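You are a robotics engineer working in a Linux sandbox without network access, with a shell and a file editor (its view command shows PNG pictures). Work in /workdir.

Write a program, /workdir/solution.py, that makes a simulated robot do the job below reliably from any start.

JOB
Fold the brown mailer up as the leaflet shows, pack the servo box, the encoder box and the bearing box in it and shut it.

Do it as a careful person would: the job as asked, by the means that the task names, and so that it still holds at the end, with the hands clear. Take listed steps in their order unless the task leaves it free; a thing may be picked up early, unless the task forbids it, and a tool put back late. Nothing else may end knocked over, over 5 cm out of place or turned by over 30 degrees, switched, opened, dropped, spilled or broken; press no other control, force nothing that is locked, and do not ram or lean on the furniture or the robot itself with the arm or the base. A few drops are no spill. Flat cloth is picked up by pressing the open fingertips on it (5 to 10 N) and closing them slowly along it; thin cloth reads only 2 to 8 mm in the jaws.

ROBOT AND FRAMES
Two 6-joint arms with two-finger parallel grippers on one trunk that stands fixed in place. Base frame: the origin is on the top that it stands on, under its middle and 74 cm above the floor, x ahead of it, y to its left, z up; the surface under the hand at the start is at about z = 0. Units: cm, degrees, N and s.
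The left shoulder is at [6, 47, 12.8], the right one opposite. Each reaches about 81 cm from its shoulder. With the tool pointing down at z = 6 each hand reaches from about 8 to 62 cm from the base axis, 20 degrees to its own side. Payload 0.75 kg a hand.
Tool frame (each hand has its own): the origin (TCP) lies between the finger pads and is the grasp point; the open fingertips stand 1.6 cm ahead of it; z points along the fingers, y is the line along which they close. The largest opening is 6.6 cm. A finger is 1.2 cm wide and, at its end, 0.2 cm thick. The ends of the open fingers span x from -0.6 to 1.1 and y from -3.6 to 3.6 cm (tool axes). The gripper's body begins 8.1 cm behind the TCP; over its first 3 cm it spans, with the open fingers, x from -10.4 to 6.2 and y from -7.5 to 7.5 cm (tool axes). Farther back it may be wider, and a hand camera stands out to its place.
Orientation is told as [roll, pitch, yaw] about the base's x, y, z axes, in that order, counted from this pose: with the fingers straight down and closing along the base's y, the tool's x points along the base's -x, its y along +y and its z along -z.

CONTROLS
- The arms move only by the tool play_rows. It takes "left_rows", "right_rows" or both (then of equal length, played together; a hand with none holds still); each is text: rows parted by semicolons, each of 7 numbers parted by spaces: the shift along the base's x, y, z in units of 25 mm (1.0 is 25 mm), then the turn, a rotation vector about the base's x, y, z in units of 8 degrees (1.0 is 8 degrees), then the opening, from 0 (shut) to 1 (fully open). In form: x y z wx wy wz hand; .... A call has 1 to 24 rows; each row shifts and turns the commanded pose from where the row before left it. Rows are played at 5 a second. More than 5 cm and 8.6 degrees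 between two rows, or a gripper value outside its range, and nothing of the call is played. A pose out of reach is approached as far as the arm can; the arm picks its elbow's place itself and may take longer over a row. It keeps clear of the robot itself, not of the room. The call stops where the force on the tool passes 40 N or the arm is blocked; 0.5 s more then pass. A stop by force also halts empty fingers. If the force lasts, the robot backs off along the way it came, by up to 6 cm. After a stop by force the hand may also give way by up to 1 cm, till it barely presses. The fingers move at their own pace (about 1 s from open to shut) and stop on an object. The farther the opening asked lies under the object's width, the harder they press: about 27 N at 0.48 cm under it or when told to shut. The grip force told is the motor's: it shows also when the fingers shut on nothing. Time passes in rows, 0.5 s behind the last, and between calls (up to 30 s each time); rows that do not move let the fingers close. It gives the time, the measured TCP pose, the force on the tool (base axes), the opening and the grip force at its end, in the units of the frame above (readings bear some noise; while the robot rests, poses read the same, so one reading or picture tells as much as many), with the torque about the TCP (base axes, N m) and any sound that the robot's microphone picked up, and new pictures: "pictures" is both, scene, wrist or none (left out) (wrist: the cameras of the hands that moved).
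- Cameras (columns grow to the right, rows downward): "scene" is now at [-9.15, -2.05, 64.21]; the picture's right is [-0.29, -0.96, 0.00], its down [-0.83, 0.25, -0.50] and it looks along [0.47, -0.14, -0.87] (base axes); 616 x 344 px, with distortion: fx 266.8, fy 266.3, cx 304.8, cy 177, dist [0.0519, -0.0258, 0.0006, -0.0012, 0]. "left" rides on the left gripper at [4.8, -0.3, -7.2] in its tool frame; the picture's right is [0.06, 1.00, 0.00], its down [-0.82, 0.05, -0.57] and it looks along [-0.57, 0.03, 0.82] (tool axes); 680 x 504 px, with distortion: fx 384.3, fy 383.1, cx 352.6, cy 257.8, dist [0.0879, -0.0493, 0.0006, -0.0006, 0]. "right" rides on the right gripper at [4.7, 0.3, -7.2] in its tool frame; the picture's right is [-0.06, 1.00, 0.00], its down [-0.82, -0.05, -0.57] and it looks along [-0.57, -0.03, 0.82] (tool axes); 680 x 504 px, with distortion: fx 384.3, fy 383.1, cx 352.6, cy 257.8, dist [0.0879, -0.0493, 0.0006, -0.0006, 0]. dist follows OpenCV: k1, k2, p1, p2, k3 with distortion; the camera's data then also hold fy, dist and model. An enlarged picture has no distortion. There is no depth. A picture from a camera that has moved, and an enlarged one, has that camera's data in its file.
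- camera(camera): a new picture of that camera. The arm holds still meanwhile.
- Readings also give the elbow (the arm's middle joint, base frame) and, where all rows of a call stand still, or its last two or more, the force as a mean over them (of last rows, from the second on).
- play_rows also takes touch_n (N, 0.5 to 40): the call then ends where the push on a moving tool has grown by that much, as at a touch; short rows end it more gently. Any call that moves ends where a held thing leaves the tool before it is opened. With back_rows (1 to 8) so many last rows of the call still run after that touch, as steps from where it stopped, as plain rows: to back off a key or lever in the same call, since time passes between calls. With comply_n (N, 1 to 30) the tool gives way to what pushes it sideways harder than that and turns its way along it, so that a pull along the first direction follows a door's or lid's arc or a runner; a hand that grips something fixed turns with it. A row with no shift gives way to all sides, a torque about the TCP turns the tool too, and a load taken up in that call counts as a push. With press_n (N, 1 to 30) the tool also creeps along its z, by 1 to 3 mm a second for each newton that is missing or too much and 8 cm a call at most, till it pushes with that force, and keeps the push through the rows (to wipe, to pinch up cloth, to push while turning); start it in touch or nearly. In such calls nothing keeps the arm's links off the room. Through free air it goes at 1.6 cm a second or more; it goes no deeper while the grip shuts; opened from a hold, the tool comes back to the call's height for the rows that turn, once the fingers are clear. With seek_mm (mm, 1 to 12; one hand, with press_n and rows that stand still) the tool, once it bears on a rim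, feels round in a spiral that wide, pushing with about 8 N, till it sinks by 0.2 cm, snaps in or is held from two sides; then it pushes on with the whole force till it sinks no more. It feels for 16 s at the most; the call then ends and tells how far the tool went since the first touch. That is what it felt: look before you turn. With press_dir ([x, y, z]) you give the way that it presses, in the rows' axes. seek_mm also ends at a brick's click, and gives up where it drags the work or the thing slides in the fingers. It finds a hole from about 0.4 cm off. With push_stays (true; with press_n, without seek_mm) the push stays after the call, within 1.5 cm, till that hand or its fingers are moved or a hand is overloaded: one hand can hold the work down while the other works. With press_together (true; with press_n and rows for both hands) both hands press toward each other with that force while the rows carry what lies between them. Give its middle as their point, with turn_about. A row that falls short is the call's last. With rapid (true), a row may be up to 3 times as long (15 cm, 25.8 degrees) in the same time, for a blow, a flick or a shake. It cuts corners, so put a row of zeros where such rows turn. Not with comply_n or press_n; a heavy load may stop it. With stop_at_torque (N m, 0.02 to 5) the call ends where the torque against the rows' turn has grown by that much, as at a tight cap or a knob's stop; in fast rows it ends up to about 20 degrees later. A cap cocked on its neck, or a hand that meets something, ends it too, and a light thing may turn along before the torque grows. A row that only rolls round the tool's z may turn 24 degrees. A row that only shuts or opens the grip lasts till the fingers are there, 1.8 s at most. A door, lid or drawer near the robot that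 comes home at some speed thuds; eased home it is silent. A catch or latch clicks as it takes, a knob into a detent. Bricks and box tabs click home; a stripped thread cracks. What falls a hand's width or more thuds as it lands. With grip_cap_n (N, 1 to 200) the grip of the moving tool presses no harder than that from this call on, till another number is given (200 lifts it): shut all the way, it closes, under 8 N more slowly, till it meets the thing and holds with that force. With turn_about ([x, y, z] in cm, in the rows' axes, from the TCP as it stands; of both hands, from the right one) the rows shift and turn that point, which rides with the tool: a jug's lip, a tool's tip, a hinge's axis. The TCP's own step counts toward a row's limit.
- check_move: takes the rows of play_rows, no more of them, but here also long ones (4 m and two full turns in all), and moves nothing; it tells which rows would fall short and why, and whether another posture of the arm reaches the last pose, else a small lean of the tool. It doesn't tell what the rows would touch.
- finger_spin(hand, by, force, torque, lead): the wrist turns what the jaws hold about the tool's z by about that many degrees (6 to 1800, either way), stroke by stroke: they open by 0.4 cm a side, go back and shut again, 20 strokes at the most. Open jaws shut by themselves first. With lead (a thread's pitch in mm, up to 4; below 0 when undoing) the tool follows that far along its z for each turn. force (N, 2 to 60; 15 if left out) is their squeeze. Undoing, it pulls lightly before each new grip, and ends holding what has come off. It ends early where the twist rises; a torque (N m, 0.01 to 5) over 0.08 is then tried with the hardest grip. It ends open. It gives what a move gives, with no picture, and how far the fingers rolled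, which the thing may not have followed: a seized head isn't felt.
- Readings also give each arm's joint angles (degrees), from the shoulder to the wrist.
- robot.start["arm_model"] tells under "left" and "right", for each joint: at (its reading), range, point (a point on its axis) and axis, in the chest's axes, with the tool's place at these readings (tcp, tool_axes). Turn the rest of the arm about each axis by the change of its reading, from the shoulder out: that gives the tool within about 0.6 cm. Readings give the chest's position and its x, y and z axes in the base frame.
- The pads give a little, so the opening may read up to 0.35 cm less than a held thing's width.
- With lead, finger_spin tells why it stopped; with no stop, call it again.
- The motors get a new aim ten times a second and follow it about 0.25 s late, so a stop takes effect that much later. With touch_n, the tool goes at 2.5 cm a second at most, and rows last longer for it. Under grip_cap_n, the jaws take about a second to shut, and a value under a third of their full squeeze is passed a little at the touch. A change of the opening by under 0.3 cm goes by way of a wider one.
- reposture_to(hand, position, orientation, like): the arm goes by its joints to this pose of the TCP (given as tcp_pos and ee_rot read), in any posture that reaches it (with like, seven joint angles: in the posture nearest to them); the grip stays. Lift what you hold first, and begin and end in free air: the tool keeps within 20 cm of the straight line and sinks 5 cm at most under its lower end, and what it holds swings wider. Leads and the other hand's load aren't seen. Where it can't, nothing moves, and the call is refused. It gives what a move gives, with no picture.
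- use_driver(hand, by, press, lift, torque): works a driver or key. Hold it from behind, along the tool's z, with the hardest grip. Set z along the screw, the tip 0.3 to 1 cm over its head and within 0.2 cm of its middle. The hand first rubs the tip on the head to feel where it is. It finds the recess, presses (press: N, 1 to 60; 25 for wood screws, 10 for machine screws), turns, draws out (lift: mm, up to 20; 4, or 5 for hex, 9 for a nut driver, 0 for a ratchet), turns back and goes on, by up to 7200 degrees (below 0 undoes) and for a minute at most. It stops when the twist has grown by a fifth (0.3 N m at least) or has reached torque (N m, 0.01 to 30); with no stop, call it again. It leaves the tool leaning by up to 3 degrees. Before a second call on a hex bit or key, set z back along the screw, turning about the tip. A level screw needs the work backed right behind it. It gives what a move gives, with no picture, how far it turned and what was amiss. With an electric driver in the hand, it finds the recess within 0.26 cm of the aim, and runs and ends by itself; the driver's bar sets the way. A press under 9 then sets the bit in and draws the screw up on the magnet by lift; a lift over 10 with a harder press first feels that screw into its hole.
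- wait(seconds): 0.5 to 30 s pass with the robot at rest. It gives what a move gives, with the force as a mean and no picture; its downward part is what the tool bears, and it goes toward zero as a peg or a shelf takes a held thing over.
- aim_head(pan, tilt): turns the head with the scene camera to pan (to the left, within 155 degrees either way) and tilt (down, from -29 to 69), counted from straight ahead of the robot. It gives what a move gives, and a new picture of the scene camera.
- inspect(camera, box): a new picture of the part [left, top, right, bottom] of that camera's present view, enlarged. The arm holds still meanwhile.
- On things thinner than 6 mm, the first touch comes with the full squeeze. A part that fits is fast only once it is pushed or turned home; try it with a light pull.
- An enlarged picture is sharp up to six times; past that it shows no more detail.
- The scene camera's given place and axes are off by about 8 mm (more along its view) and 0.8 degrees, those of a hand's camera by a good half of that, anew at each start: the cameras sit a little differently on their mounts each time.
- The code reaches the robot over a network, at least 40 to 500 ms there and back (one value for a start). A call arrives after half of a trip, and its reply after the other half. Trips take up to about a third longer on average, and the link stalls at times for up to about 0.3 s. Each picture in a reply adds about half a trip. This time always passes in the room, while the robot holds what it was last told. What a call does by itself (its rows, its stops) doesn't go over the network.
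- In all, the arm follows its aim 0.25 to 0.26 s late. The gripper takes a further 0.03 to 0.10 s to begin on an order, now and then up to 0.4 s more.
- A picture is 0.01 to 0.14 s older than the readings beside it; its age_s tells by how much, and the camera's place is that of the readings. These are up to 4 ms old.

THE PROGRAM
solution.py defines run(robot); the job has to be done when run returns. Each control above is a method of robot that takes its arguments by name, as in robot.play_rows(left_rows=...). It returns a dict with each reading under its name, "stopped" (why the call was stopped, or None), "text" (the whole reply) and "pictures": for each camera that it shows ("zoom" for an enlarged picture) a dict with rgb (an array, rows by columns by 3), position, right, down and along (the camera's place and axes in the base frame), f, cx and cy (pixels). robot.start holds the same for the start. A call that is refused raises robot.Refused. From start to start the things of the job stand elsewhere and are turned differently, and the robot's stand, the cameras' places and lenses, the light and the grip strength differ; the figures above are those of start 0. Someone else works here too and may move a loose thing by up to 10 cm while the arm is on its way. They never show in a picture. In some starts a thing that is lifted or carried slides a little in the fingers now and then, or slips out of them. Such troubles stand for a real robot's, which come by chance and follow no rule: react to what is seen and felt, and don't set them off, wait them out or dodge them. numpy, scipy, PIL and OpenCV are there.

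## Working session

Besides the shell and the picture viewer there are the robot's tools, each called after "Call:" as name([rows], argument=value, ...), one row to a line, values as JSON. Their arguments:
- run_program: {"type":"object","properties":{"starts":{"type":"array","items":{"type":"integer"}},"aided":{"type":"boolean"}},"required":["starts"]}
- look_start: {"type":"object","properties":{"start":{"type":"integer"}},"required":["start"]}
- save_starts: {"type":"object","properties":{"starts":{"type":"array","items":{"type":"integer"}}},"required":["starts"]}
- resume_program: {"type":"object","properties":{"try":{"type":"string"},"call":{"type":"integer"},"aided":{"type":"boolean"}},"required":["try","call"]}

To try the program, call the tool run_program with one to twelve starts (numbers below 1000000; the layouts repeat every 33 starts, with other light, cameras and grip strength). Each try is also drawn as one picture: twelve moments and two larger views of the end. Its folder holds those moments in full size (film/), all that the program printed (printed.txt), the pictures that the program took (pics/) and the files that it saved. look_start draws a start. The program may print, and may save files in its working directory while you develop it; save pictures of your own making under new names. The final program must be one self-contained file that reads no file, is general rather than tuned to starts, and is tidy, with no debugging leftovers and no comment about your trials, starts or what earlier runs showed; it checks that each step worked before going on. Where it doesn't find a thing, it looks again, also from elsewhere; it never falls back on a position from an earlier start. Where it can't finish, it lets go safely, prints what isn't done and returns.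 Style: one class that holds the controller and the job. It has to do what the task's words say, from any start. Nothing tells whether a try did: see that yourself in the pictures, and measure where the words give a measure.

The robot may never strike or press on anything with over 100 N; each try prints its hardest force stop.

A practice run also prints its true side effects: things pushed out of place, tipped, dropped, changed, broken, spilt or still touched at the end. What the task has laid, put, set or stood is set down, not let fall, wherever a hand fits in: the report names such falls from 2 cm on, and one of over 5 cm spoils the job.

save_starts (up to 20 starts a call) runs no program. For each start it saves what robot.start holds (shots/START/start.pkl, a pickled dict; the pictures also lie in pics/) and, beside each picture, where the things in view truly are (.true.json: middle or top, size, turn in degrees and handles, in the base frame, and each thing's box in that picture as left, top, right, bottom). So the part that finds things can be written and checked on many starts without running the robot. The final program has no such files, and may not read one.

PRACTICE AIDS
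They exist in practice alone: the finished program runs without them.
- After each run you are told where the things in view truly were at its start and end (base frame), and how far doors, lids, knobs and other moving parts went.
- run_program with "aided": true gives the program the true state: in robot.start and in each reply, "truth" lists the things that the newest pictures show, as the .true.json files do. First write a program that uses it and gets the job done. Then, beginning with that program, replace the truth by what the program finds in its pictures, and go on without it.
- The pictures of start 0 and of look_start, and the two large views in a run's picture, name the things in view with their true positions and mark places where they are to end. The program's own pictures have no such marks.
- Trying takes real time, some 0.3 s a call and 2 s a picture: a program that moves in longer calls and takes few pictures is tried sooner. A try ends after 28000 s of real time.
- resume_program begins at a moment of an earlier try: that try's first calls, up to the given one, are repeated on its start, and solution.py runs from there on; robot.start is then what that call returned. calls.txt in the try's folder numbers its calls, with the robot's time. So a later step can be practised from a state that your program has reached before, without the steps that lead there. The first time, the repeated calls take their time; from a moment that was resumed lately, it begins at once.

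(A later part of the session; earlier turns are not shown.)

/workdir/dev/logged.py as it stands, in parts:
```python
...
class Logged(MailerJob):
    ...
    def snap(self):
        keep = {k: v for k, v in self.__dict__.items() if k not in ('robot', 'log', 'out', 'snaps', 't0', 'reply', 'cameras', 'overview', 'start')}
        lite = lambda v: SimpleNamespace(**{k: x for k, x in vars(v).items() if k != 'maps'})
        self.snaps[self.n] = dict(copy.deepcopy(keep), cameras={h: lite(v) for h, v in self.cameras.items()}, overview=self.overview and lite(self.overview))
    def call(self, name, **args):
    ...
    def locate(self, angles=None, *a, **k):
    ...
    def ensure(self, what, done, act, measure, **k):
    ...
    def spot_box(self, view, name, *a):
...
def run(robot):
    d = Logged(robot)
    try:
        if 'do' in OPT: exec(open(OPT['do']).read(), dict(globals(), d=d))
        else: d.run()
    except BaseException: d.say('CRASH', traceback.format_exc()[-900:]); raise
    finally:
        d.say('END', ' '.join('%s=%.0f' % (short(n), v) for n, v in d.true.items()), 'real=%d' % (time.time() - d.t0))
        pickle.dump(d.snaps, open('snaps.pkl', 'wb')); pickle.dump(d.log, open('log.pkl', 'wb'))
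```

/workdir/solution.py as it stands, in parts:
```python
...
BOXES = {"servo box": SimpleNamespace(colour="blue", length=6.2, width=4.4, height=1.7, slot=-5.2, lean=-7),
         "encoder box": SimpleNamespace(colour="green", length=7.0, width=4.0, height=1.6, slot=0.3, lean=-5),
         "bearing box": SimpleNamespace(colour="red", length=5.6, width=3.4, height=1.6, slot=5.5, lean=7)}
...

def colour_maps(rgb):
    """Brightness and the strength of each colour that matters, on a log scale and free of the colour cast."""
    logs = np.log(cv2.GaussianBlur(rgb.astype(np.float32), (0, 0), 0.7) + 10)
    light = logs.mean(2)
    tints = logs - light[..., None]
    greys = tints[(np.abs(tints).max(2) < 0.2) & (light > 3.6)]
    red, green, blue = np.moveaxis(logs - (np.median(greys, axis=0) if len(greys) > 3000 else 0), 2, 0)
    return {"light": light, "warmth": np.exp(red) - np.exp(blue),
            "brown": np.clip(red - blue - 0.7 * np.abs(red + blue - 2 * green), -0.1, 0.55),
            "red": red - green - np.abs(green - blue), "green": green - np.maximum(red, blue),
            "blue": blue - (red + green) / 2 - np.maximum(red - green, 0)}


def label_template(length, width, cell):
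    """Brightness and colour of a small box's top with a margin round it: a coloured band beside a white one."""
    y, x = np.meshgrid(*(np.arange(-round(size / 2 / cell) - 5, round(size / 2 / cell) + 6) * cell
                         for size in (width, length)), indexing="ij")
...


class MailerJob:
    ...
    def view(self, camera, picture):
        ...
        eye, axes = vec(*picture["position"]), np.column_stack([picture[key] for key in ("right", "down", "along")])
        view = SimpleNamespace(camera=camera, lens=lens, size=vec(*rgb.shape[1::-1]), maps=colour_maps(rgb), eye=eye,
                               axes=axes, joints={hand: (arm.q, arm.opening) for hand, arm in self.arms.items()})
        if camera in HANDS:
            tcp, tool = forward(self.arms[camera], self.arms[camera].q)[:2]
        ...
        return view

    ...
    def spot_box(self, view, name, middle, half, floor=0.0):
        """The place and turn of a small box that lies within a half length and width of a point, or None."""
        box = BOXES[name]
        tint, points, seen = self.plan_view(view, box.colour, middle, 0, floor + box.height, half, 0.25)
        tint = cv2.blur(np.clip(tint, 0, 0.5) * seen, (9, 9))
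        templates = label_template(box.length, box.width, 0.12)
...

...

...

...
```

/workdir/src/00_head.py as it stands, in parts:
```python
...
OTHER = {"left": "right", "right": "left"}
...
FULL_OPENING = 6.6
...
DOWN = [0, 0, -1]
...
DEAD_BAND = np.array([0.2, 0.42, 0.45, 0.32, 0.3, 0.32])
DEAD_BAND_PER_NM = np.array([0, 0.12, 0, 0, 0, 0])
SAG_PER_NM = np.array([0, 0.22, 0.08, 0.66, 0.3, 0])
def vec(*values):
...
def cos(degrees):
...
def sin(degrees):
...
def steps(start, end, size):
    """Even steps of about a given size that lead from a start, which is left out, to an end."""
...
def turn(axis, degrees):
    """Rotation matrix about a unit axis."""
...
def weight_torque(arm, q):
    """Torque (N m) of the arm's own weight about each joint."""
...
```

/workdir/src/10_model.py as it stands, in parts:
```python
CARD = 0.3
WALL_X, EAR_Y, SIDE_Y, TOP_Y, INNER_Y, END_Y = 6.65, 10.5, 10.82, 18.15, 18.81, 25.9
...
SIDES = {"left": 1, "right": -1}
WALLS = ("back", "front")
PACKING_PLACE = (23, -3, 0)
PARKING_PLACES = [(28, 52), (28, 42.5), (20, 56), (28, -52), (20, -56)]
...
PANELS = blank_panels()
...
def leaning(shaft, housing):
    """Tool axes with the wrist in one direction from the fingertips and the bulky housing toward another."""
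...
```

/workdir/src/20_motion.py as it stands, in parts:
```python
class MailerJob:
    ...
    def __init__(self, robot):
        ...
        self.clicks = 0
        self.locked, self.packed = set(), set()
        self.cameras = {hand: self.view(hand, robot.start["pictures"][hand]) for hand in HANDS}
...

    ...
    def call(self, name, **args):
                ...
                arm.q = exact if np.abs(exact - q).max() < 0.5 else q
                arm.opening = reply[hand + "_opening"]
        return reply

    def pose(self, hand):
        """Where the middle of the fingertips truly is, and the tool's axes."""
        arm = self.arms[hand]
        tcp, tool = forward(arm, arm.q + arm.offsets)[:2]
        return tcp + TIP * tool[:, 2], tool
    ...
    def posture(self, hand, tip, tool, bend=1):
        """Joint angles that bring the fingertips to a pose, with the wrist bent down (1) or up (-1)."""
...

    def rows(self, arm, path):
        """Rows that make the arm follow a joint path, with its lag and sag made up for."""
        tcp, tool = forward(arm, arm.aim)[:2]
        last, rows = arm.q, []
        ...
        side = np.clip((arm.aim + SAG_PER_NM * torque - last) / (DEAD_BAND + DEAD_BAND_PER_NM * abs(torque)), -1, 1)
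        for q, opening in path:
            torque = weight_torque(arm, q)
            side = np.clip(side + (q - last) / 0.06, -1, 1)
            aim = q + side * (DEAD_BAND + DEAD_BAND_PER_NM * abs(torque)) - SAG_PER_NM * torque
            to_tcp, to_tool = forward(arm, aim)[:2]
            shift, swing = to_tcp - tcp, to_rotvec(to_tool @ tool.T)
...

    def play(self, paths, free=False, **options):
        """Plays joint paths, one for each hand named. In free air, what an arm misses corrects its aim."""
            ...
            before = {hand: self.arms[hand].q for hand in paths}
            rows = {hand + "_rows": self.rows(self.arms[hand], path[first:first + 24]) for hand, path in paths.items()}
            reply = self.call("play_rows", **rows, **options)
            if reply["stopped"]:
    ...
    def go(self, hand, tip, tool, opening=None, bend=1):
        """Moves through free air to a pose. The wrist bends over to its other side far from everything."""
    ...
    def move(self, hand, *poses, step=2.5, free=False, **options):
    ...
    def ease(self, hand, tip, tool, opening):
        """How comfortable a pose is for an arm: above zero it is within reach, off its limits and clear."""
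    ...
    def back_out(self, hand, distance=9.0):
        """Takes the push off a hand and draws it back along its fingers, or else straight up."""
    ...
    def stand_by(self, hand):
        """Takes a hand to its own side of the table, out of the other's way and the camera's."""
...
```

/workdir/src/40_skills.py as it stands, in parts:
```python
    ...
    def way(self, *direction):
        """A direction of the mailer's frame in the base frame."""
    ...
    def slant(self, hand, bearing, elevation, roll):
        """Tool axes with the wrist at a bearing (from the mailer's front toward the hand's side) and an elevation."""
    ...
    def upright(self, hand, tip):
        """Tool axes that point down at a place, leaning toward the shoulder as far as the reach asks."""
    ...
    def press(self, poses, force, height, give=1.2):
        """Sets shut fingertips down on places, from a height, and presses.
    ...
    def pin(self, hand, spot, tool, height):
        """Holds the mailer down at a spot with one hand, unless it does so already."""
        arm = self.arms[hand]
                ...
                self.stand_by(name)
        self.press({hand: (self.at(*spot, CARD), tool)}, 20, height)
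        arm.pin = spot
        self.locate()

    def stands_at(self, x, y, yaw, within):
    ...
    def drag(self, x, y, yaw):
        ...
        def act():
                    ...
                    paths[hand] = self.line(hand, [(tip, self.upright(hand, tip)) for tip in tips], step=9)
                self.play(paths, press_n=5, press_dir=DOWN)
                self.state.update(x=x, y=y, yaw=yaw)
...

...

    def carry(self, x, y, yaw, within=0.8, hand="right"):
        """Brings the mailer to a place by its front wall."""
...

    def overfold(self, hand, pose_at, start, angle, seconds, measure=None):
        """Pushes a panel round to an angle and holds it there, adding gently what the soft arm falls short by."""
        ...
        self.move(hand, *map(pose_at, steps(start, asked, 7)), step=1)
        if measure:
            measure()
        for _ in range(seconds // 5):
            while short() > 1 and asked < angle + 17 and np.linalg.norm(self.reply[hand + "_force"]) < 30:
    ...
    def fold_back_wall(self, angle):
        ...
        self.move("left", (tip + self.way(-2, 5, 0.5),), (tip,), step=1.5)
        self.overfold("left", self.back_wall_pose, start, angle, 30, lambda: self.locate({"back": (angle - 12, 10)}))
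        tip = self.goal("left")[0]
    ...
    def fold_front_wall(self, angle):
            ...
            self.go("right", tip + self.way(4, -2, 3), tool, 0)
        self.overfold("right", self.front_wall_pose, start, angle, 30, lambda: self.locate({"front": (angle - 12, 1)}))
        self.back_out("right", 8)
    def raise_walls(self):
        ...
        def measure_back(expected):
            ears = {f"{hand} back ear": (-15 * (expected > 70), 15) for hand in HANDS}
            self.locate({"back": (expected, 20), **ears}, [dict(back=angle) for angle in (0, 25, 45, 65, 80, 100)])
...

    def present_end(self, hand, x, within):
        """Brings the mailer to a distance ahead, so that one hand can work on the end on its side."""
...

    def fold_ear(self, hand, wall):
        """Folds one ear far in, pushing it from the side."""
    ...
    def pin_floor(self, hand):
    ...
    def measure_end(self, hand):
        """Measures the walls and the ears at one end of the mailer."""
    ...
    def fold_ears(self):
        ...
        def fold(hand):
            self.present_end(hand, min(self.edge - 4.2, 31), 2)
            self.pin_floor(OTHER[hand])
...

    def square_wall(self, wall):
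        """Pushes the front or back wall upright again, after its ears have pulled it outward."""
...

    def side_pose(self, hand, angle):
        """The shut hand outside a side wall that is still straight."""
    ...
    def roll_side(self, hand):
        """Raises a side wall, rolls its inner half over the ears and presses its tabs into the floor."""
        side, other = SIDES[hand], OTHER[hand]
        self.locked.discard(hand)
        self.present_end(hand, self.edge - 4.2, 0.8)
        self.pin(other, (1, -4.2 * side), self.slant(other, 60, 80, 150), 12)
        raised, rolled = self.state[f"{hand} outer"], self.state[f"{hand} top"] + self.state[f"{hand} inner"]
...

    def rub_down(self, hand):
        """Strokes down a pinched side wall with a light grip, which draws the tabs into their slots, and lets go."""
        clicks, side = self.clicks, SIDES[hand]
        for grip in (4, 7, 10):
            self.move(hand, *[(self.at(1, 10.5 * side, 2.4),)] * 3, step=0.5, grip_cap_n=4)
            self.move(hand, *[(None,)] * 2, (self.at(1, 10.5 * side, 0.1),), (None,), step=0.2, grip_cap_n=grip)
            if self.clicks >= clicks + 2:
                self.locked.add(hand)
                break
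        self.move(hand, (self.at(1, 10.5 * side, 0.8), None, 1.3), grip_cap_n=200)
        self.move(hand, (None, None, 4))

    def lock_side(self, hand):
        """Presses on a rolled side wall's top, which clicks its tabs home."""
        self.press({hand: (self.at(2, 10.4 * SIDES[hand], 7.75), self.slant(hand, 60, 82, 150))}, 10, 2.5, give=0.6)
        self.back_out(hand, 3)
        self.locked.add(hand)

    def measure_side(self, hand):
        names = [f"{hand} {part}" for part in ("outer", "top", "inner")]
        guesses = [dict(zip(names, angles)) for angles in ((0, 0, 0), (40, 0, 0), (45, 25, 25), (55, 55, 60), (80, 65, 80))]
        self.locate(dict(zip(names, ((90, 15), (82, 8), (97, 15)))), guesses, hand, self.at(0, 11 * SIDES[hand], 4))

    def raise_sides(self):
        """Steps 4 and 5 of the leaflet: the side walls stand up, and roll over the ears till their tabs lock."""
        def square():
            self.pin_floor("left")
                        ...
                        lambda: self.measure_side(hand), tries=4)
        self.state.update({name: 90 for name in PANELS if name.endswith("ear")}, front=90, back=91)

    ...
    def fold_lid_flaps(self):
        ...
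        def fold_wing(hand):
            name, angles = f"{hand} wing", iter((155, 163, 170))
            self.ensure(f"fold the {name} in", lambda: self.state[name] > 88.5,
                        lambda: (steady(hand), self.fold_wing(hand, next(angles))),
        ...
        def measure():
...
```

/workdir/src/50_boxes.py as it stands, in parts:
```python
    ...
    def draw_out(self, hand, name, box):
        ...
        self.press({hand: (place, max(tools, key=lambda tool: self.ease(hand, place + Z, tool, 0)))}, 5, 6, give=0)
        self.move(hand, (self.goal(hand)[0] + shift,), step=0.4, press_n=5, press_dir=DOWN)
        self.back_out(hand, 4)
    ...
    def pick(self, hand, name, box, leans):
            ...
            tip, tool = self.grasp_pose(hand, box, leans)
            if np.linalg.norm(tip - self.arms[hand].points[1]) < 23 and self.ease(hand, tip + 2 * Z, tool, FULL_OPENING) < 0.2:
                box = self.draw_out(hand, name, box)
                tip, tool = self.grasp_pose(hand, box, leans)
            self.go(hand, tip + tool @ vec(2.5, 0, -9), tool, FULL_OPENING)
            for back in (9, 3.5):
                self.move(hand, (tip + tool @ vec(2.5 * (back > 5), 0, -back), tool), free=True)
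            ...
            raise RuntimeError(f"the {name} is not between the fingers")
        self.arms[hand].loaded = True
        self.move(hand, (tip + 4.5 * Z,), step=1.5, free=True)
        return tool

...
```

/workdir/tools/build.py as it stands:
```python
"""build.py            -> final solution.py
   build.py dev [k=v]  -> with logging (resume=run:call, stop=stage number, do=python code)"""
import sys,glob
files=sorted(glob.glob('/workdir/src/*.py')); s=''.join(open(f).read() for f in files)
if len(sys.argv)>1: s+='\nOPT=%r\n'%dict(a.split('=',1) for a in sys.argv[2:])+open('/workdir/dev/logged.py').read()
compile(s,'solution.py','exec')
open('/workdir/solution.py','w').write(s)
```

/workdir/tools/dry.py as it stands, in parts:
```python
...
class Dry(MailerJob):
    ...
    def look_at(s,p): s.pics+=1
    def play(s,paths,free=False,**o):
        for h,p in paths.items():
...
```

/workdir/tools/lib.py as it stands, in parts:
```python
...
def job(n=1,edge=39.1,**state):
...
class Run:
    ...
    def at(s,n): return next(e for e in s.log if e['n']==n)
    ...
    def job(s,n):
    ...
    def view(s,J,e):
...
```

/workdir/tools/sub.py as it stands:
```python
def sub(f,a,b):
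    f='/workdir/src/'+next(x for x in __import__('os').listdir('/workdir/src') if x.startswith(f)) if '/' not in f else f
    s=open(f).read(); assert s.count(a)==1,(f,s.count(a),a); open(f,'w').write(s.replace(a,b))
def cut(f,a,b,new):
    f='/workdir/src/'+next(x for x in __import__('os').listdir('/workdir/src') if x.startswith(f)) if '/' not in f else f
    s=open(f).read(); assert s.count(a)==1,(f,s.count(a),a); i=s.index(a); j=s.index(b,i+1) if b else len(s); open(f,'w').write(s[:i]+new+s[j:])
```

```bash
cd /workdir && for s in 063_start10 063_start11 063_start3 059_start15 059_start19; do echo -n "$s: "; awk '/== 5/,/END/' runs/$s/trace.txt | grep -o "[LR]wing=[0-9]*\(([+-][0-9]*)\)\?\|tuck=[0-9]*\(([+-][0-9]*)\)\?\|lid=[0-9][0-9]\(([+-][0-9]*)\)\?" | tr '\n' ' '; echo; done; python3 - <<'E'
exec(open('/workdir/tools/lib.py').read())
R=Run('063_start10')
print([(e['n'],e['call'][:4],'right_still pressing with' in e) for e in R.log if 188<=e['n']<=206])
e=R.at(664); print([(k,e[k]) for k in e if 'reach' in k], e['left_joint angles'], e['state']['x'],e['state']['y'], e['time_s'], R.log[-1]['n'])
E
```

```text
063_start10: Lwing=87(-6) Lwing=91(-4) tuck=64(+3) Rwing=94 lid=89(-2) tuck=87(-2) Lwing=94 lid=91 Rwing=94 tuck=89 
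063_start11: Lwing=90 tuck=64(+2) Rwing=94 lid=89(-2) tuck=87 Lwing=90 lid=91 Rwing=93 tuck=89 
063_start3: Lwing=84(-8) Lwing=87(-9) Lwing=91(-9) tuck=64(+4) Rwing=93 lid=88(-3) tuck=88 Rwing=92 lid=91 tuck=89 Lwing=99 
059_start15: Lwing=88(-4) Lwing=93(-3) tuck=62(+3) Rwing=86(-5) Rwing=95 lid=88(-3) tuck=88 Rwing=96 lid=91 Lwing=95 tuck=89 
059_start19: Lwing=88(-4) Lwing=92(-3) tuck=65(+3) Rwing=90(-4) lid=88(-3) tuck=99(+10) Rwing=93 lid=91 Lwing=95 tuck=89 
[(188, 'play', True), (189, 'insp', False), (190, 'play', True), (191, 'repo', True), (192, 'play', True), (193, 'play', True), (194, 'play', True), (195, 'play', True), (196, 'insp', False), (197, 'play', True), (198, 'play', True), (199, 'play', True), (200, 'play', True), (201, 'play', True), (202, 'play', True), (203, 'play', True), (204, 'wait', True), (205, 'play', True), (206, 'wait', True)]
[('left hand out of reach, approached as far as the arm can', "row 6 (row 6: the arm would meet the robot's body; short by 1.3 cm and 0.0 degrees)")] [96.4, 19.6, 0.0, 126.5, -122.4, 37.2, -113.4] 22.390047036089474 -2.722992810275883 1769.8 686
```

```bash
cd /workdir && cp -r src old/src3 && python3 - <<'E'
exec(open('tools/sub.py').read())
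# lost hold
sub('20','''                arm.opening = reply[hand + "_opening"]
        return reply
''','''                arm.opening = reply[hand + "_opening"]
            for hand, arm in self.arms.items():
                if arm.pin and not reply["stopped"] and hand + "_still pressing with" not in reply:
                    arm.pin = None
                    raise RuntimeError(f"the {hand} hand has lost its hold on the mailer")
        return reply
''')
# plain rows when sliding
sub('20','''    def rows(self, arm, path):
        """Rows that make the arm follow a joint path, with its lag and sag made up for."""
''','''    def rows(self, arm, path, sliding):
        """Rows that make the arm follow a joint path, with its sag made up for, and its lag unless it is sliding."""
''')
sub('20','''        for q, opening in path:
            torque = weight_torque(arm, q)
            side = np.clip(side + (q - last) / 0.06, -1, 1)
            aim = q + side * (DEAD_BAND + DEAD_BAND_PER_NM * abs(torque)) - SAG_PER_NM * torque
''','''        lead = arm.aim + SAG_PER_NM * weight_torque(arm, arm.goal) - arm.goal
        for q, opening in path:
            torque = weight_torque(arm, q)
            side = np.clip(side + (q - last) / 0.06, -1, 1)
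            aim = q + (lead if sliding else side * (DEAD_BAND + DEAD_BAND_PER_NM * abs(torque))) - SAG_PER_NM * torque
''')
sub('20','def play(self, paths, free=False, **options):','def play(self, paths, free=False, sliding=False, **options):')
sub('20','''            rows = {hand + "_rows": self.rows(self.arms[hand], path[first:first + 24]) for hand, path in paths.items()}
''','''            rows = {hand + "_rows": self.rows(self.arms[hand], path[first:first + 24], sliding)
                    for hand, path in paths.items()}
''')
sub('40','self.play(paths, press_n=5, press_dir=DOWN)','self.play(paths, sliding=True, press_n=5, press_dir=DOWN)')
sub('50','step=0.4, press_n=5, press_dir=DOWN)','step=0.4, sliding=True, press_n=5, press_dir=DOWN)')
# pin force
sub('40','''        self.press({hand: (self.at(*spot, CARD), tool)}, 20, height)
''','''        place = self.at(*spot, CARD)
        self.press({hand: (place, tool)}, np.interp(self.posture(hand, place, tool)[2], (135, 152), (20, 16)), height)
''')
sub('40','''        """Holds the mailer down at a spot with one hand, unless it does so already."""''',
 '''        """Holds the mailer down at a spot with one hand. A tightly folded arm is nearer its force limit and presses less."""''')
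# carry / shift
cut('40','    def carry(','    def overfold(','''    def shift(self, x, y, yaw):
        """Slides the mailer to a place by its front wall. The pinch also sets that wall exactly upright."""
        self.stand_by("left")
        if self.arms["right"].pressing:
            self.back_out("right")
        tool = leaning(self.way(0, -sin(22), cos(22)), self.way(0, 1, 0))
        grip = self.at(WALL_X, -1 if self.state["right wing"] > 30 else -4, 3.8)
        above = grip + self.way(7 * cos(self.state["front"]), 0, 4.5)
        self.go("right", above + 3.5 * Z, tool, 4.5)
        self.move("right", (above,), free=True)
        self.move("right", (grip,), step=1)
        self.move("right", (grip, tool, 0))
        if not 0.05 < self.arms["right"].opening < 0.8:
            raise RuntimeError("the front wall is not between the fingers")
        self.state["front"] = 89.5
        self.locate()
        rot = turn(Z, yaw - self.state["yaw"])
        grip = vec(x, y, 0.1) + rot @ (grip - self.at(0, 0, 0))
        self.move("right", (grip, rot @ tool), step=1)
        self.state.update(x=x, y=y, yaw=yaw)
        self.move("right", (None, None, 4))
        self.move("right", (grip + 6 * Z,), (grip + self.way(2, 0, 8),), step=1.5)

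    def carry(self, x, y, yaw, within):
        self.ensure("move the mailer", lambda: self.stands_at(x, y, yaw, within), lambda: self.shift(x, y, yaw), self.locate)

''')
sub('40','''        if measure:
            measure()
''','''        if wall:
            place = [self.state[key] for key in ("x", "y", "yaw")]
            self.locate({wall: (angle - 12, 10 if wall == "back" else 1)})
            if not self.stands_at(*place, 2.5):
                self.move(hand, *map(pose_at, steps(asked, 72, 8)), step=1.5)
                raise RuntimeError("the mailer slides from under the holding hand")
''')
sub('40','def overfold(self, hand, pose_at, start, angle, seconds, measure=None):','def overfold(self, hand, pose_at, start, angle, seconds, wall=None):')
sub('40','start, angle, 30, lambda: self.locate({"back": (angle - 12, 10)}))','start, angle, 30, "back")')
sub('40','start, angle, 30, lambda: self.locate({"front": (angle - 12, 1)}))','start, angle, 30, "front")')
sub('40','''(-15 * (expected > 70), 15) for hand''','''(-15, 15) if expected > 70 else (3, 4) for hand''')
cut('40','    def present_end(','    def fold_ear(','''    def end_place(self, hand, x):
        """The mailer's place at a distance ahead where one hand can work on the end on its side."""
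        return x, -0.6 * SIDES[hand] * (35.3 - x), -3 * SIDES[hand]

''')
sub('40','self.present_end(hand, min(self.edge - 4.2, 31), 2)','self.carry(*self.end_place(hand, min(self.edge - 4.2, 31)), within=2)')
sub('40','''        self.locked.discard(hand)
        self.present_end(hand, self.edge - 4.2, 0.8)
''','''        self.carry(*self.end_place(hand, self.edge - 4.2), within=0.8)
''')
cut('40','    def rub_down(','    def raise_sides(','''    def rub_down(self, hand):
        """Strokes down a pinched side wall with a light grip, which draws the tabs into their slots, and lets go."""
        side = SIDES[hand]
        for _ in range(3):
            self.move(hand, *[(self.at(1, 10.5 * side, 2.4),)] * 3, step=0.5, grip_cap_n=2)
            self.move(hand, *[(None,)] * 2, (self.at(1, 10.5 * side, 0.1),), (None,), step=0.2, grip_cap_n=4)
            if self.clicks >= 2:
                break
        self.move(hand, (self.at(1, 10.5 * side, 0.8), None, 1.3), grip_cap_n=200)
        self.move(hand, (None, None, 4))

    def lock_side(self, hand, x, force):
        """Presses on a rolled side wall's top, which clicks its tabs home."""
        self.press({hand: (self.at(x, 10.4 * SIDES[hand], 7.75), self.slant(hand, 60, 82, 150))}, force, 2.5, give=0.6)
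        self.back_out(hand, 3)

    def measure_side(self, hand):
        """Measures a side wall. Unless its tabs hold, the outer wall springs well back."""
        names = [f"{hand} {part}" for part in ("outer", "top", "inner")]
        guesses = [dict(zip(names, angles)) for angles in ((0, 0, 0), (40, 0, 0), (45, 25, 25), (52, 42, 67))]
        self.locate(dict(zip(names, ((90, 15), (81, 8), (99, 10)))), guesses, hand, self.at(0, 11 * SIDES[hand], 4))
        if self.state[names[0]] > 80:
            self.state.update(zip(names[1:], (81, 99)))

''')
cut('40','        def square():','        self.state.update({name: 90 for name in PANELS if name.endswith','''        def square(walls):
            for wall in walls:
                self.pin_floor("left")
                self.square_wall(wall)
            self.shift(*self.end_place("right", self.edge - 4.2))

        def close(hand, presses):
            if self.state[f"{hand} outer"] > 80:
                self.lock_side(hand, *next(presses))
            else:
                self.clicks = 0
                self.roll_side(hand)

        def leaning_walls():
            return [wall for wall in WALLS if self.state[wall] < (88 if wall == "back" else 78 + 8 * len(squared))]

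        squared = []
        self.ensure("set the walls upright", lambda: squared and all(self.state[wall] > 86 for wall in WALLS),
                    lambda: squared.append(square(leaning_walls())), lambda: self.measure_end("right"))
        for hand in ("right", "left"):
            presses = iter(((2, 10), (3.5, 14), (-2.5, 14), (2, 18), (2, 18)))
            self.ensure(f"lock the {hand} side wall", lambda: self.state[f"{hand} outer"] > 80 and self.clicks >= 2,
                        lambda: close(hand, presses), lambda: self.measure_side(hand), tries=5)
''')
sub('40','self.state[name] > 88.5','self.state[name] > 81')
sub('20','self.locked, self.packed = set(), set()','self.packed, self.missed = set(), set()')
sub('10','PACKING_PLACE = (23, -3, 0)','PACKING_PLACE = (24, -3, 0)')
sub('50','''            if np.linalg.norm(tip - self.arms[hand].points[1]) < 23 and self.ease(hand, tip + 2 * Z, tool, FULL_OPENING) < 0.2:
''','''            near_base = np.linalg.norm(tip - self.arms[hand].points[1]) < 23.5
            if near_base and (name in self.missed or self.ease(hand, tip + 2 * Z, tool, FULL_OPENING) < 1):
''')
sub('50','''            self.go(hand, tip + tool @ vec(2.5, 0, -9), tool, FULL_OPENING)
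''','''            self.missed.add(name)
            self.go(hand, tip + tool @ vec(2.5, 0, -9), tool, FULL_OPENING)
''')
sub('50','''        self.arms[hand].loaded = True
''','''        self.arms[hand].loaded = True
        self.missed.discard(name)
''')
E
grep -n "locked\|present_end\|carry(" src/*.py dev/logged.py
```

```text
src/40_skills.py:139:    def carry(self, x, y, yaw, within):
src/40_skills.py:314:            self.carry(*self.end_place(hand, min(self.edge - 4.2, 31)), within=2)
src/40_skills.py:356:        self.carry(*self.end_place(hand, self.edge - 4.2), within=0.8)
src/40_skills.py:479:                self.carry(27, -4, -20, within=2)
src/40_skills.py:482:                self.carry(26, 2, 20, within=2)
src/40_skills.py:513:        self.carry(*PACKING_PLACE, within=1.5 if self.state["lid"] < 20 else 9)
src/50_boxes.py:161:        self.carry(*PACKING_PLACE, within=1.5)
dev/logged.py:18:            self.__dict__.update(pickle.load(open(sorted(glob.glob(f'/workdir/runs/{run}*'))[0] + '/snaps.pkl', 'rb'))[int(call)]); self.robot = robot; self.reply = robot.start; self.__dict__.setdefault('locked', set())
```

```bash
cd /workdir && python3 - <<'E'
exec(open('tools/sub.py').read())
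cut('40','    def square_wall(','    def side_pose(','''    def square_walls(self):
        """Sets the front and back wall upright again, after their ears have pulled them outward."""
        if self.state["back"] < 88:
            self.pin_floor("left")
            self.go("right", self.at(-10.5, -19, 7), self.slant("right", 98, 22, 60), 0)
            self.move("right", (self.at(-10.5, -14, 5),), (self.at(-10.5, -9.3, 5),), free=True)
            self.move("right", (self.at(-6.9, -9.3, 5),), step=0.5)
            self.call("wait", seconds=10)
            self.move("right", (self.at(-10, -9.3, 5),), step=0.3)
            self.move("right", (self.at(-10, -14, 5),), (self.at(-10, -19, 7),), free=True)
            self.state["back"] = 91
        self.shift(*self.end_place("right", self.edge - 4.2))

''')
cut('40','    def raise_sides(','        self.state.update({name: 90 for name in PANELS if name.endswith','''    def raise_side(self, hand):
        """Rolls a side wall, and presses on it at one place after another till both tabs have clicked."""
        def stands():
            return self.state[f"{hand} outer"] > 80

        def act():
            if stands():
                self.lock_side(hand, *presses.pop(0))
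            else:
                self.roll_side(hand)

        presses = [(2, 10), (3.5, 14), (-2, 14)]
        self.ensure(f"lock the {hand} side wall", lambda: stands() and (self.clicks >= 2 or not presses), act,
                    lambda: self.measure_side(hand), tries=7)

    def raise_sides(self):
        """Steps 4 and 5 of the leaflet: the side walls stand up, and roll over the ears till their tabs lock."""
        self.ensure("set the walls upright", lambda: all(self.state[wall] > 86 for wall in WALLS), self.square_walls,
                    lambda: self.measure_end("right"))
        self.raise_side("right")
        self.raise_side("left")
''')
sub('40','''        side, other = SIDES[hand], OTHER[hand]
        self.carry(''','''        side, other, self.clicks = SIDES[hand], OTHER[hand], 0
        self.carry(''')
sub('40','''        self.carry(*PACKING_PLACE, within=1.5 if self.state["lid"] < 20 else 9)
''','''        if self.state["lid"] < 20:
            self.carry(*PACKING_PLACE, within=1.5)
''')
sub('/workdir/dev/logged.py',"; self.__dict__.setdefault('locked', set())","; self.__dict__.setdefault('missed', set())")
E
sed -i 's/.3 if .carry. in \[f.function for f in inspect.stack(0)\[:10\]\]/.3 if "shift" in [f.function for f in inspect.stack(0)[:10]]/' tools/dry.py
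sed -i 's/def play(s,paths,free=False,\*\*o):/def play(s,paths,free=False,**o):\n        if o.get("grip_cap_n"): s.clicks=2/' tools/dry.py
time python3 tools/dry.py 4 6 7 10 16 18 0 2>&1 | tail -40
```

```text
   4 draw_out
   4 left ['fold_back_wall', 'w'] folded 165 [ 54.   6. 165. -26. -73. -18.]
   4 left ['stow', 'w'] reach 57 [63. 40. 56. 17. 87. 61.]
The mailer is folded, packed and shut.
4 calls 438 pics 80 18s
   6 draw_out
   6 left ['go', 'press'] hands 0.5 [52. 28. 67.  9. 81. 83.]
The mailer is folded, packed and shut.
6 calls 432 pics 78 19s
The mailer is folded, packed and shut.
7 calls 418 pics 75 19s
   10 draw_out
   10 left ['go', 'fold_back_wall'] folded 162 [ 60.  13. 162. -26. -75.  -9.]
   10 left ['go', 'press'] folded 162 [ 25. -10. 115.   0. -35.   0.]
The mailer is folded, packed and shut.
10 calls 437 pics 80 18s
   16 draw_out
The mailer is folded, packed and shut.
16 calls 433 pics 78 14s
   18 draw_out
The mailer is folded, packed and shut.
18 calls 437 pics 80 14s
The mailer is folded, packed and shut.
0 calls 436 pics 81 19s
real	2m2.201s
user	1m58.280s
sys	0m0.363s
```

```bash
cd /workdir && python3 - <<'E'
exec(open('tools/sub.py').read())
cut('15','def colour_maps(','def label_template(','''def log_colours(rgb):
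    """A picture's brightness, and its red, green and blue free of the colour cast, all on a log scale."""
    logs = np.log(cv2.GaussianBlur(rgb.astype(np.float32), (0, 0), 0.7) + 10)
    light = logs.mean(2)
    tints = logs - light[..., None]
    greys = tints[(np.abs(tints).max(2) < 0.2) & (light > 3.6)]
    return light, *np.moveaxis(logs - (np.median(greys, axis=0) if len(greys) > 3000 else 0), 2, 0)


def card_maps(rgb):
    """The maps in which the mailer's rims are sought."""
    light, red, green, blue = log_colours(rgb)
    return {"light": light, "warmth": np.exp(red) - np.exp(blue),
            "brown": np.clip(red - blue - 0.7 * np.abs(red + blue - 2 * green), -0.1, 0.55)}


def colour_map(rgb, colour):
    """How strongly each pixel shows the colour of a small box."""
    _, red, green, blue = log_colours(rgb)
    return {"red": red - green - np.abs(green - blue), "green": green - np.maximum(red, blue),
            "blue": blue - (red + green) / 2 - np.maximum(red - green, 0)}[colour]


''')
sub('30','''        view = SimpleNamespace(camera=camera, lens=lens, size=vec(*rgb.shape[1::-1]), maps=colour_maps(rgb), eye=eye,
                               axes=axes, joints={hand: (arm.q, arm.opening) for hand, arm in self.arms.items()})
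''','''        view = SimpleNamespace(camera=camera, lens=lens, size=vec(*rgb.shape[1::-1]), rgb=rgb, maps=card_maps(rgb),
                               eye=eye, axes=axes, joints={hand: (arm.q, arm.opening) for hand, arm in self.arms.items()})
''')
sub('30','''        box = BOXES[name]
        tint, points''','''        box = BOXES[name]
        view.maps[box.colour] = colour_map(view.rgb, box.colour)
        tint, points''')
sub('/workdir/dev/logged.py',"if k != 'maps'","if k not in ('maps', 'rgb')")
sub('/workdir/dev/logged.py',"'real=%d' % (time.time() - d.t0))\n        pickle","'real=%d cpu=%d mem=%d' % (time.time() - d.t0, time.process_time(), __import__('resource').getrusage(0).ru_maxrss / 1024))\n        pickle")
E
python3 - <<'E'
exec(open('/workdir/tools/lib.py').read())
R=Run('063_start18'); e=R.at(90); J=R.job(90); v,rgb=R.view(J,e)
for n in BOXES: print(n,J.spot_box(v,n,vec(4,23,0),(12,12)))
E
python3 tools/build.py dev && python3 -c "import ast;ast.parse(open('/workdir/solution.py').read())"
```

```text
servo box None
encoder box None
bearing box namespace(place=array([ 3.72, 23.13,  0.  ]), yaw=np.int64(276), likeness=np.float32(0.807179))
```

Call:
run_program(starts=[4,7,18,0,2,5,6,12,13,14,16], aided=true)

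```text
start 4: the program ran to its end; ended at 1405 s after 613 calls; force stops 0; side effects: none; picture: runs/064_start4/film.png
truly, at the start (base frame, cm): brown mailer middle [22.0, -3.1, 0.2], turned 85.0 degrees; servo box middle [19.5, -35.8, 0.9], turned -45.0 degrees; brown mailer inside top [21.6, -3.1, 0.3], turned 85.0 degrees; encoder box middle [18.9, 27.8, 0.8], turned 60.0 degrees; bearing box middle [26.8, 29.1, 0.8], turned -69.0 degrees; brown mailer left front ear middle [31.0, -17.4, 0.2], turned to -0.0 degrees (shut 90.0, open 0.0); brown mailer front wall middle [32.2, -4.0, 0.2], turned to 0.0 degrees (shut 90.0, open 0.0); brown mailer right inner wall middle [23.9, 19.2, 0.2], turned to 0.0 degrees (shut 90.0, open 0.0); brown mailer right wall top middle [23.5, 15.3, 0.2], turned to 0.0 degrees (shut 90.0, open 0.0); brown mailer left outer wall middle [20.8, -17.6, 0.2], turned to 0.0 degrees (shut 90.0, open 0.0); brown mailer right front ear middle [33.2, 9.5, 0.2], turned to -0.0 degrees (shut 90.0, open 0.0); brown mailer right outer wall middle [23.2, 11.3, 0.2], turned to -0.0 degrees (shut 90.0, open 0.0); brown mailer left wall top middle [20.4, -21.5, 0.2], turned to 0.0 degrees (shut 90.0, open 0.0); brown mailer left inner wall middle [20.1, -25.4, 0.2], turned to 0.0 degrees (shut 90.0, open 0.0); brown mailer right back ear middle [13.0, 11.2, 0.2], turned to 0.0 degrees (shut 90.0, open 0.0); brown mailer left back ear middle [10.7, -15.7, 0.2], turned to 0.0 degrees (shut 90.0, open 0.0)
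truly, at the end (base frame, cm): brown mailer middle [23.6, -2.8, 0.2], turned 91.0 degrees; servo box middle [24.1, -8.2, 1.2], turned 1.0 degrees; brown mailer inside top [23.2, -2.8, 0.3], turned 91.0 degrees; encoder box middle [24.1, -2.9, 1.1], turned 2.0 degrees; bearing box middle [24.1, 2.5, 1.1], turned 0.0 degrees; brown mailer left wall top middle [23.8, -13.3, 7.5], turned to 82.2 degrees (shut 90.0, open 0.0); brown mailer left outer wall middle [23.9, -13.7, 3.8], turned to 89.7 degrees (shut 90.0, open 0.0); brown mailer left inner wall middle [23.8, -12.9, 3.9], turned to 97.2 degrees (shut 90.0, open 0.0); brown mailer left lid wing middle [23.8, -12.4, 4.5], turned to 92.5 degrees (shut 90.0, open 0.0); brown mailer right wall top middle [23.4, 7.7, 7.5], turned to 84.7 degrees (shut 90.0, open 0.0); brown mailer right outer wall middle [23.4, 8.0, 3.8], turned to 89.7 degrees (shut 90.0, open 0.0); brown mailer right inner wall middle [23.4, 7.3, 3.9], turned to 94.7 degrees (shut 90.0, open 0.0); brown mailer right lid wing middle [23.3, 6.8, 4.5], turned to 91.6 degrees (shut 90.0, open 0.0); brown mailer lid middle [23.6, -2.8, 7.2], turned to 91.0 degrees (shut 90.0, open 0.0); brown mailer front wall middle [30.3, -2.7, 3.8], turned to 89.2 degrees (shut 90.0, open 0.0); brown mailer tuck flap middle [30.0, -2.7, 3.7], turned to 88.7 degrees (shut 90.0, open 0.0)
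truly, parts that move: brown mailer left front ear turns from 90 (shut) to 0 (open) degrees: -0 at the start, -69.1 to 150.2 on the way, 89.6 at the end; brown mailer front wall turns from 90 (shut) to 0 (open) degrees: 0 at the start, -1.6 to 159.8 on the way, 89.2 at the end; brown mailer right inner wall turns from 90 (shut) to 0 (open) degrees: 0 at the start, 0 to 109.5 on the way, 94.7 at the end; brown mailer right wall top turns from 90 (shut) to 0 (open) degrees: 0 at the start, 0 to 99.6 on the way, 84.7 at the end; brown mailer left outer wall turns from 90 (shut) to 0 (open) degrees: 0 at the start, -0.1 to 90.3 on the way, 89.7 at the end; brown mailer right front ear turns from 90 (shut) to 0 (open) degrees: -0 at the start, -69.1 to 151 on the way, 89.6 at the end; brown mailer right outer wall turns from 90 (shut) to 0 (open) degrees: -0 at the start, -0.8 to 90.3 on the way, 89.7 at the end; brown mailer left wall top turns from 90 (shut) to 0 (open) degrees: 0 at the start, 0 to 98 on the way, 82.2 at the end
The mailer is folded, packed and shut.

start 7: the program ran to its end; ended at 1428 s after 587 calls; force stops 0; side effects: none; picture: runs/064_start7/film.png
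truly, at the start (base frame, cm): brown mailer middle [14.7, 15.3, 0.2], turned 107.0 degrees; servo box middle [24.1, -34.7, 0.9], turned 23.0 degrees; brown mailer inside top [14.3, 15.2, 0.3], turned 107.0 degrees; encoder box middle [26.7, 40.9, 0.8], turned -166.0 degrees; bearing box middle [31.2, 25.5, 0.8], turned 90.0 degrees; brown mailer left front ear middle [28.3, 5.3, 0.2], turned to -0.0 degrees (shut 90.0, open 0.0); brown mailer left wall top middle [20.0, -2.4, 0.2], turned to 0.0 degrees (shut 90.0, open 0.0); brown mailer left outer wall middle [18.8, 1.4, 0.2], turned to 0.0 degrees (shut 90.0, open 0.0); brown mailer left inner wall middle [21.1, -6.2, 0.2], turned to 0.0 degrees (shut 90.0, open 0.0); brown mailer front wall middle [24.5, 18.2, 0.2], turned to 0.0 degrees (shut 90.0, open 0.0); brown mailer left back ear middle [8.8, -0.6, 0.2], turned to 0.0 degrees (shut 90.0, open 0.0); brown mailer back wall middle [4.8, 12.3, 0.2], turned to -0.0 degrees (shut 90.0, open 0.0); brown mailer right front ear middle [20.5, 31.2, 0.2], turned to -0.0 degrees (shut 90.0, open 0.0); brown mailer left lid wing middle [-1.4, -2.5, 0.2], turned to 0.0 degrees (shut 90.0, open 0.0); brown mailer right outer wall middle [10.5, 29.2, 0.2], turned to -0.0 degrees (shut 90.0, open 0.0); brown mailer right wall top middle [9.3, 33.0, 0.2], turned to 0.0 degrees (shut 90.0, open 0.0)
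truly, at the end (base frame, cm): brown mailer middle [24.2, -2.4, 0.2], turned 92.0 degrees; servo box middle [25.1, -7.8, 1.2], turned 3.0 degrees; brown mailer inside top [23.8, -2.4, 0.3], turned 92.0 degrees; encoder box middle [24.9, -2.4, 1.1], turned -179.0 degrees; bearing box middle [24.8, 2.9, 1.1], turned 0.0 degrees; brown mailer left wall top middle [24.5, -12.9, 7.4], turned to 94.4 degrees (shut 90.0, open 0.0); brown mailer left outer wall middle [24.6, -13.3, 3.8], turned to 89.7 degrees (shut 90.0, open 0.0); brown mailer left inner wall middle [24.5, -12.6, 3.8], turned to 85.0 degrees (shut 90.0, open 0.0); brown mailer left lid wing middle [24.5, -12.0, 4.5], turned to 92.9 degrees (shut 90.0, open 0.0); brown mailer right wall top middle [23.9, 8.1, 7.5], turned to 82.5 degrees (shut 90.0, open 0.0); brown mailer right outer wall middle [23.9, 8.4, 3.8], turned to 89.7 degrees (shut 90.0, open 0.0); brown mailer right inner wall middle [23.9, 7.7, 3.9], turned to 96.9 degrees (shut 90.0, open 0.0); brown mailer right lid wing middle [23.9, 7.2, 4.5], turned to 92.0 degrees (shut 90.0, open 0.0); brown mailer lid middle [24.2, -2.4, 7.2], turned to 91.0 degrees (shut 90.0, open 0.0); brown mailer front wall middle [30.9, -2.2, 3.8], turned to 89.2 degrees (shut 90.0, open 0.0); brown mailer tuck flap middle [30.6, -2.2, 3.7], turned to 88.7 degrees (shut 90.0, open 0.0)
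truly, parts that move: brown mailer left front ear turns from 90 (shut) to 0 (open) degrees: -0 at the start, -64.9 to 148.2 on the way, 89.6 at the end; brown mailer left wall top turns from 90 (shut) to 0 (open) degrees: 0 at the start, 0 to 99.6 on the way, 94.4 at the end; brown mailer left outer wall turns from 90 (shut) to 0 (open) degrees: 0 at the start, -0.1 to 90.3 on the way, 89.7 at the end; brown mailer left inner wall turns from 90 (shut) to 0 (open) degrees: 0 at the start, -0.1 to 110.2 on the way, 85 at the end; brown mailer front wall turns from 90 (shut) to 0 (open) degrees: 0 at the start, -1.7 to 158.5 on the way, 89.2 at the end; brown mailer left back ear turns from 90 (shut) to 0 (open) degrees: 0 at the start, -65.9 to 150.8 on the way, 89.6 at the end; brown mailer back wall turns from 90 (shut) to 0 (open) degrees: -0 at the start, -1.5 to 158.3 on the way, 91 at the end; brown mailer right front ear turns from 90 (shut) to 0 (open) degrees: -0 at the start, -64.9 to 151 on the way, 89.6 at the end
The mailer is folded, packed and shut.

start 18: the program ran to its end; ended at 1377 s after 609 calls; force stops 0; side effects: none; picture: runs/064_start18/film.png
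truly, at the start (base frame, cm): brown mailer middle [21.1, -5.9, 0.2], turned 108.0 degrees; servo box middle [21.4, -45.8, 0.9], turned -12.0 degrees; brown mailer inside top [20.7, -6.0, 0.3], turned 108.0 degrees; encoder box middle [22.3, 29.8, 0.8], turned 150.0 degrees; bearing box middle [3.5, 23.1, 0.8], turned -82.0 degrees; brown mailer left inner wall middle [28.0, -27.2, 0.2], turned to 0.0 degrees (shut 90.0, open 0.0); brown mailer left front ear middle [34.9, -15.6, 0.2], turned to -0.0 degrees (shut 90.0, open 0.0); brown mailer right front ear middle [26.6, 10.1, 0.2], turned to -0.0 degrees (shut 90.0, open 0.0); brown mailer left wall top middle [26.8, -23.4, 0.2], turned to 0.0 degrees (shut 90.0, open 0.0); brown mailer left outer wall middle [25.6, -19.7, 0.2], turned to 0.0 degrees (shut 90.0, open 0.0); brown mailer front wall middle [30.9, -2.7, 0.2], turned to 0.0 degrees (shut 90.0, open 0.0); brown mailer right outer wall middle [16.6, 7.9, 0.2], turned to -0.0 degrees (shut 90.0, open 0.0); brown mailer right wall top middle [15.4, 11.7, 0.2], turned to 0.0 degrees (shut 90.0, open 0.0); brown mailer right inner wall middle [14.2, 15.5, 0.2], turned to 0.0 degrees (shut 90.0, open 0.0); brown mailer left back ear middle [15.6, -21.8, 0.2], turned to 0.0 degrees (shut 90.0, open 0.0); brown mailer right back ear middle [7.3, 3.8, 0.2], turned to 0.0 degrees (shut 90.0, open 0.0)
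truly, at the end (base frame, cm): brown mailer middle [23.9, -2.6, 0.2], turned 91.0 degrees; servo box middle [24.8, -8.0, 1.2], turned 1.0 degrees; brown mailer inside top [23.5, -2.6, 0.3], turned 91.0 degrees; encoder box middle [24.8, -2.5, 1.1], turned -180.0 degrees; bearing box middle [24.7, 2.8, 1.1], turned 1.0 degrees; brown mailer left wall top middle [24.1, -13.1, 7.5], turned to 90.1 degrees (shut 90.0, open 0.0); brown mailer left outer wall middle [24.1, -13.5, 3.8], turned to 89.6 degrees (shut 90.0, open 0.0); brown mailer left inner wall middle [24.1, -12.8, 3.9], turned to 89.3 degrees (shut 90.0, open 0.0); brown mailer right wall top middle [23.7, 7.9, 7.5], turned to 83.2 degrees (shut 90.0, open 0.0); brown mailer right outer wall middle [23.7, 8.2, 3.8], turned to 89.7 degrees (shut 90.0, open 0.0); brown mailer right front ear middle [27.4, 7.9, 3.7], turned to 89.6 degrees (shut 90.0, open 0.0); brown mailer right inner wall middle [23.7, 7.5, 3.9], turned to 96.2 degrees (shut 90.0, open 0.0); brown mailer right lid wing middle [23.7, 7.0, 4.5], turned to 92.1 degrees (shut 90.0, open 0.0); brown mailer lid middle [23.9, -2.6, 7.2], turned to 91.0 degrees (shut 90.0, open 0.0); brown mailer front wall middle [30.7, -2.5, 3.8], turned to 88.8 degrees (shut 90.0, open 0.0); brown mailer back wall middle [17.3, -2.8, 3.8], turned to 91.0 degrees (shut 90.0, open 0.0)
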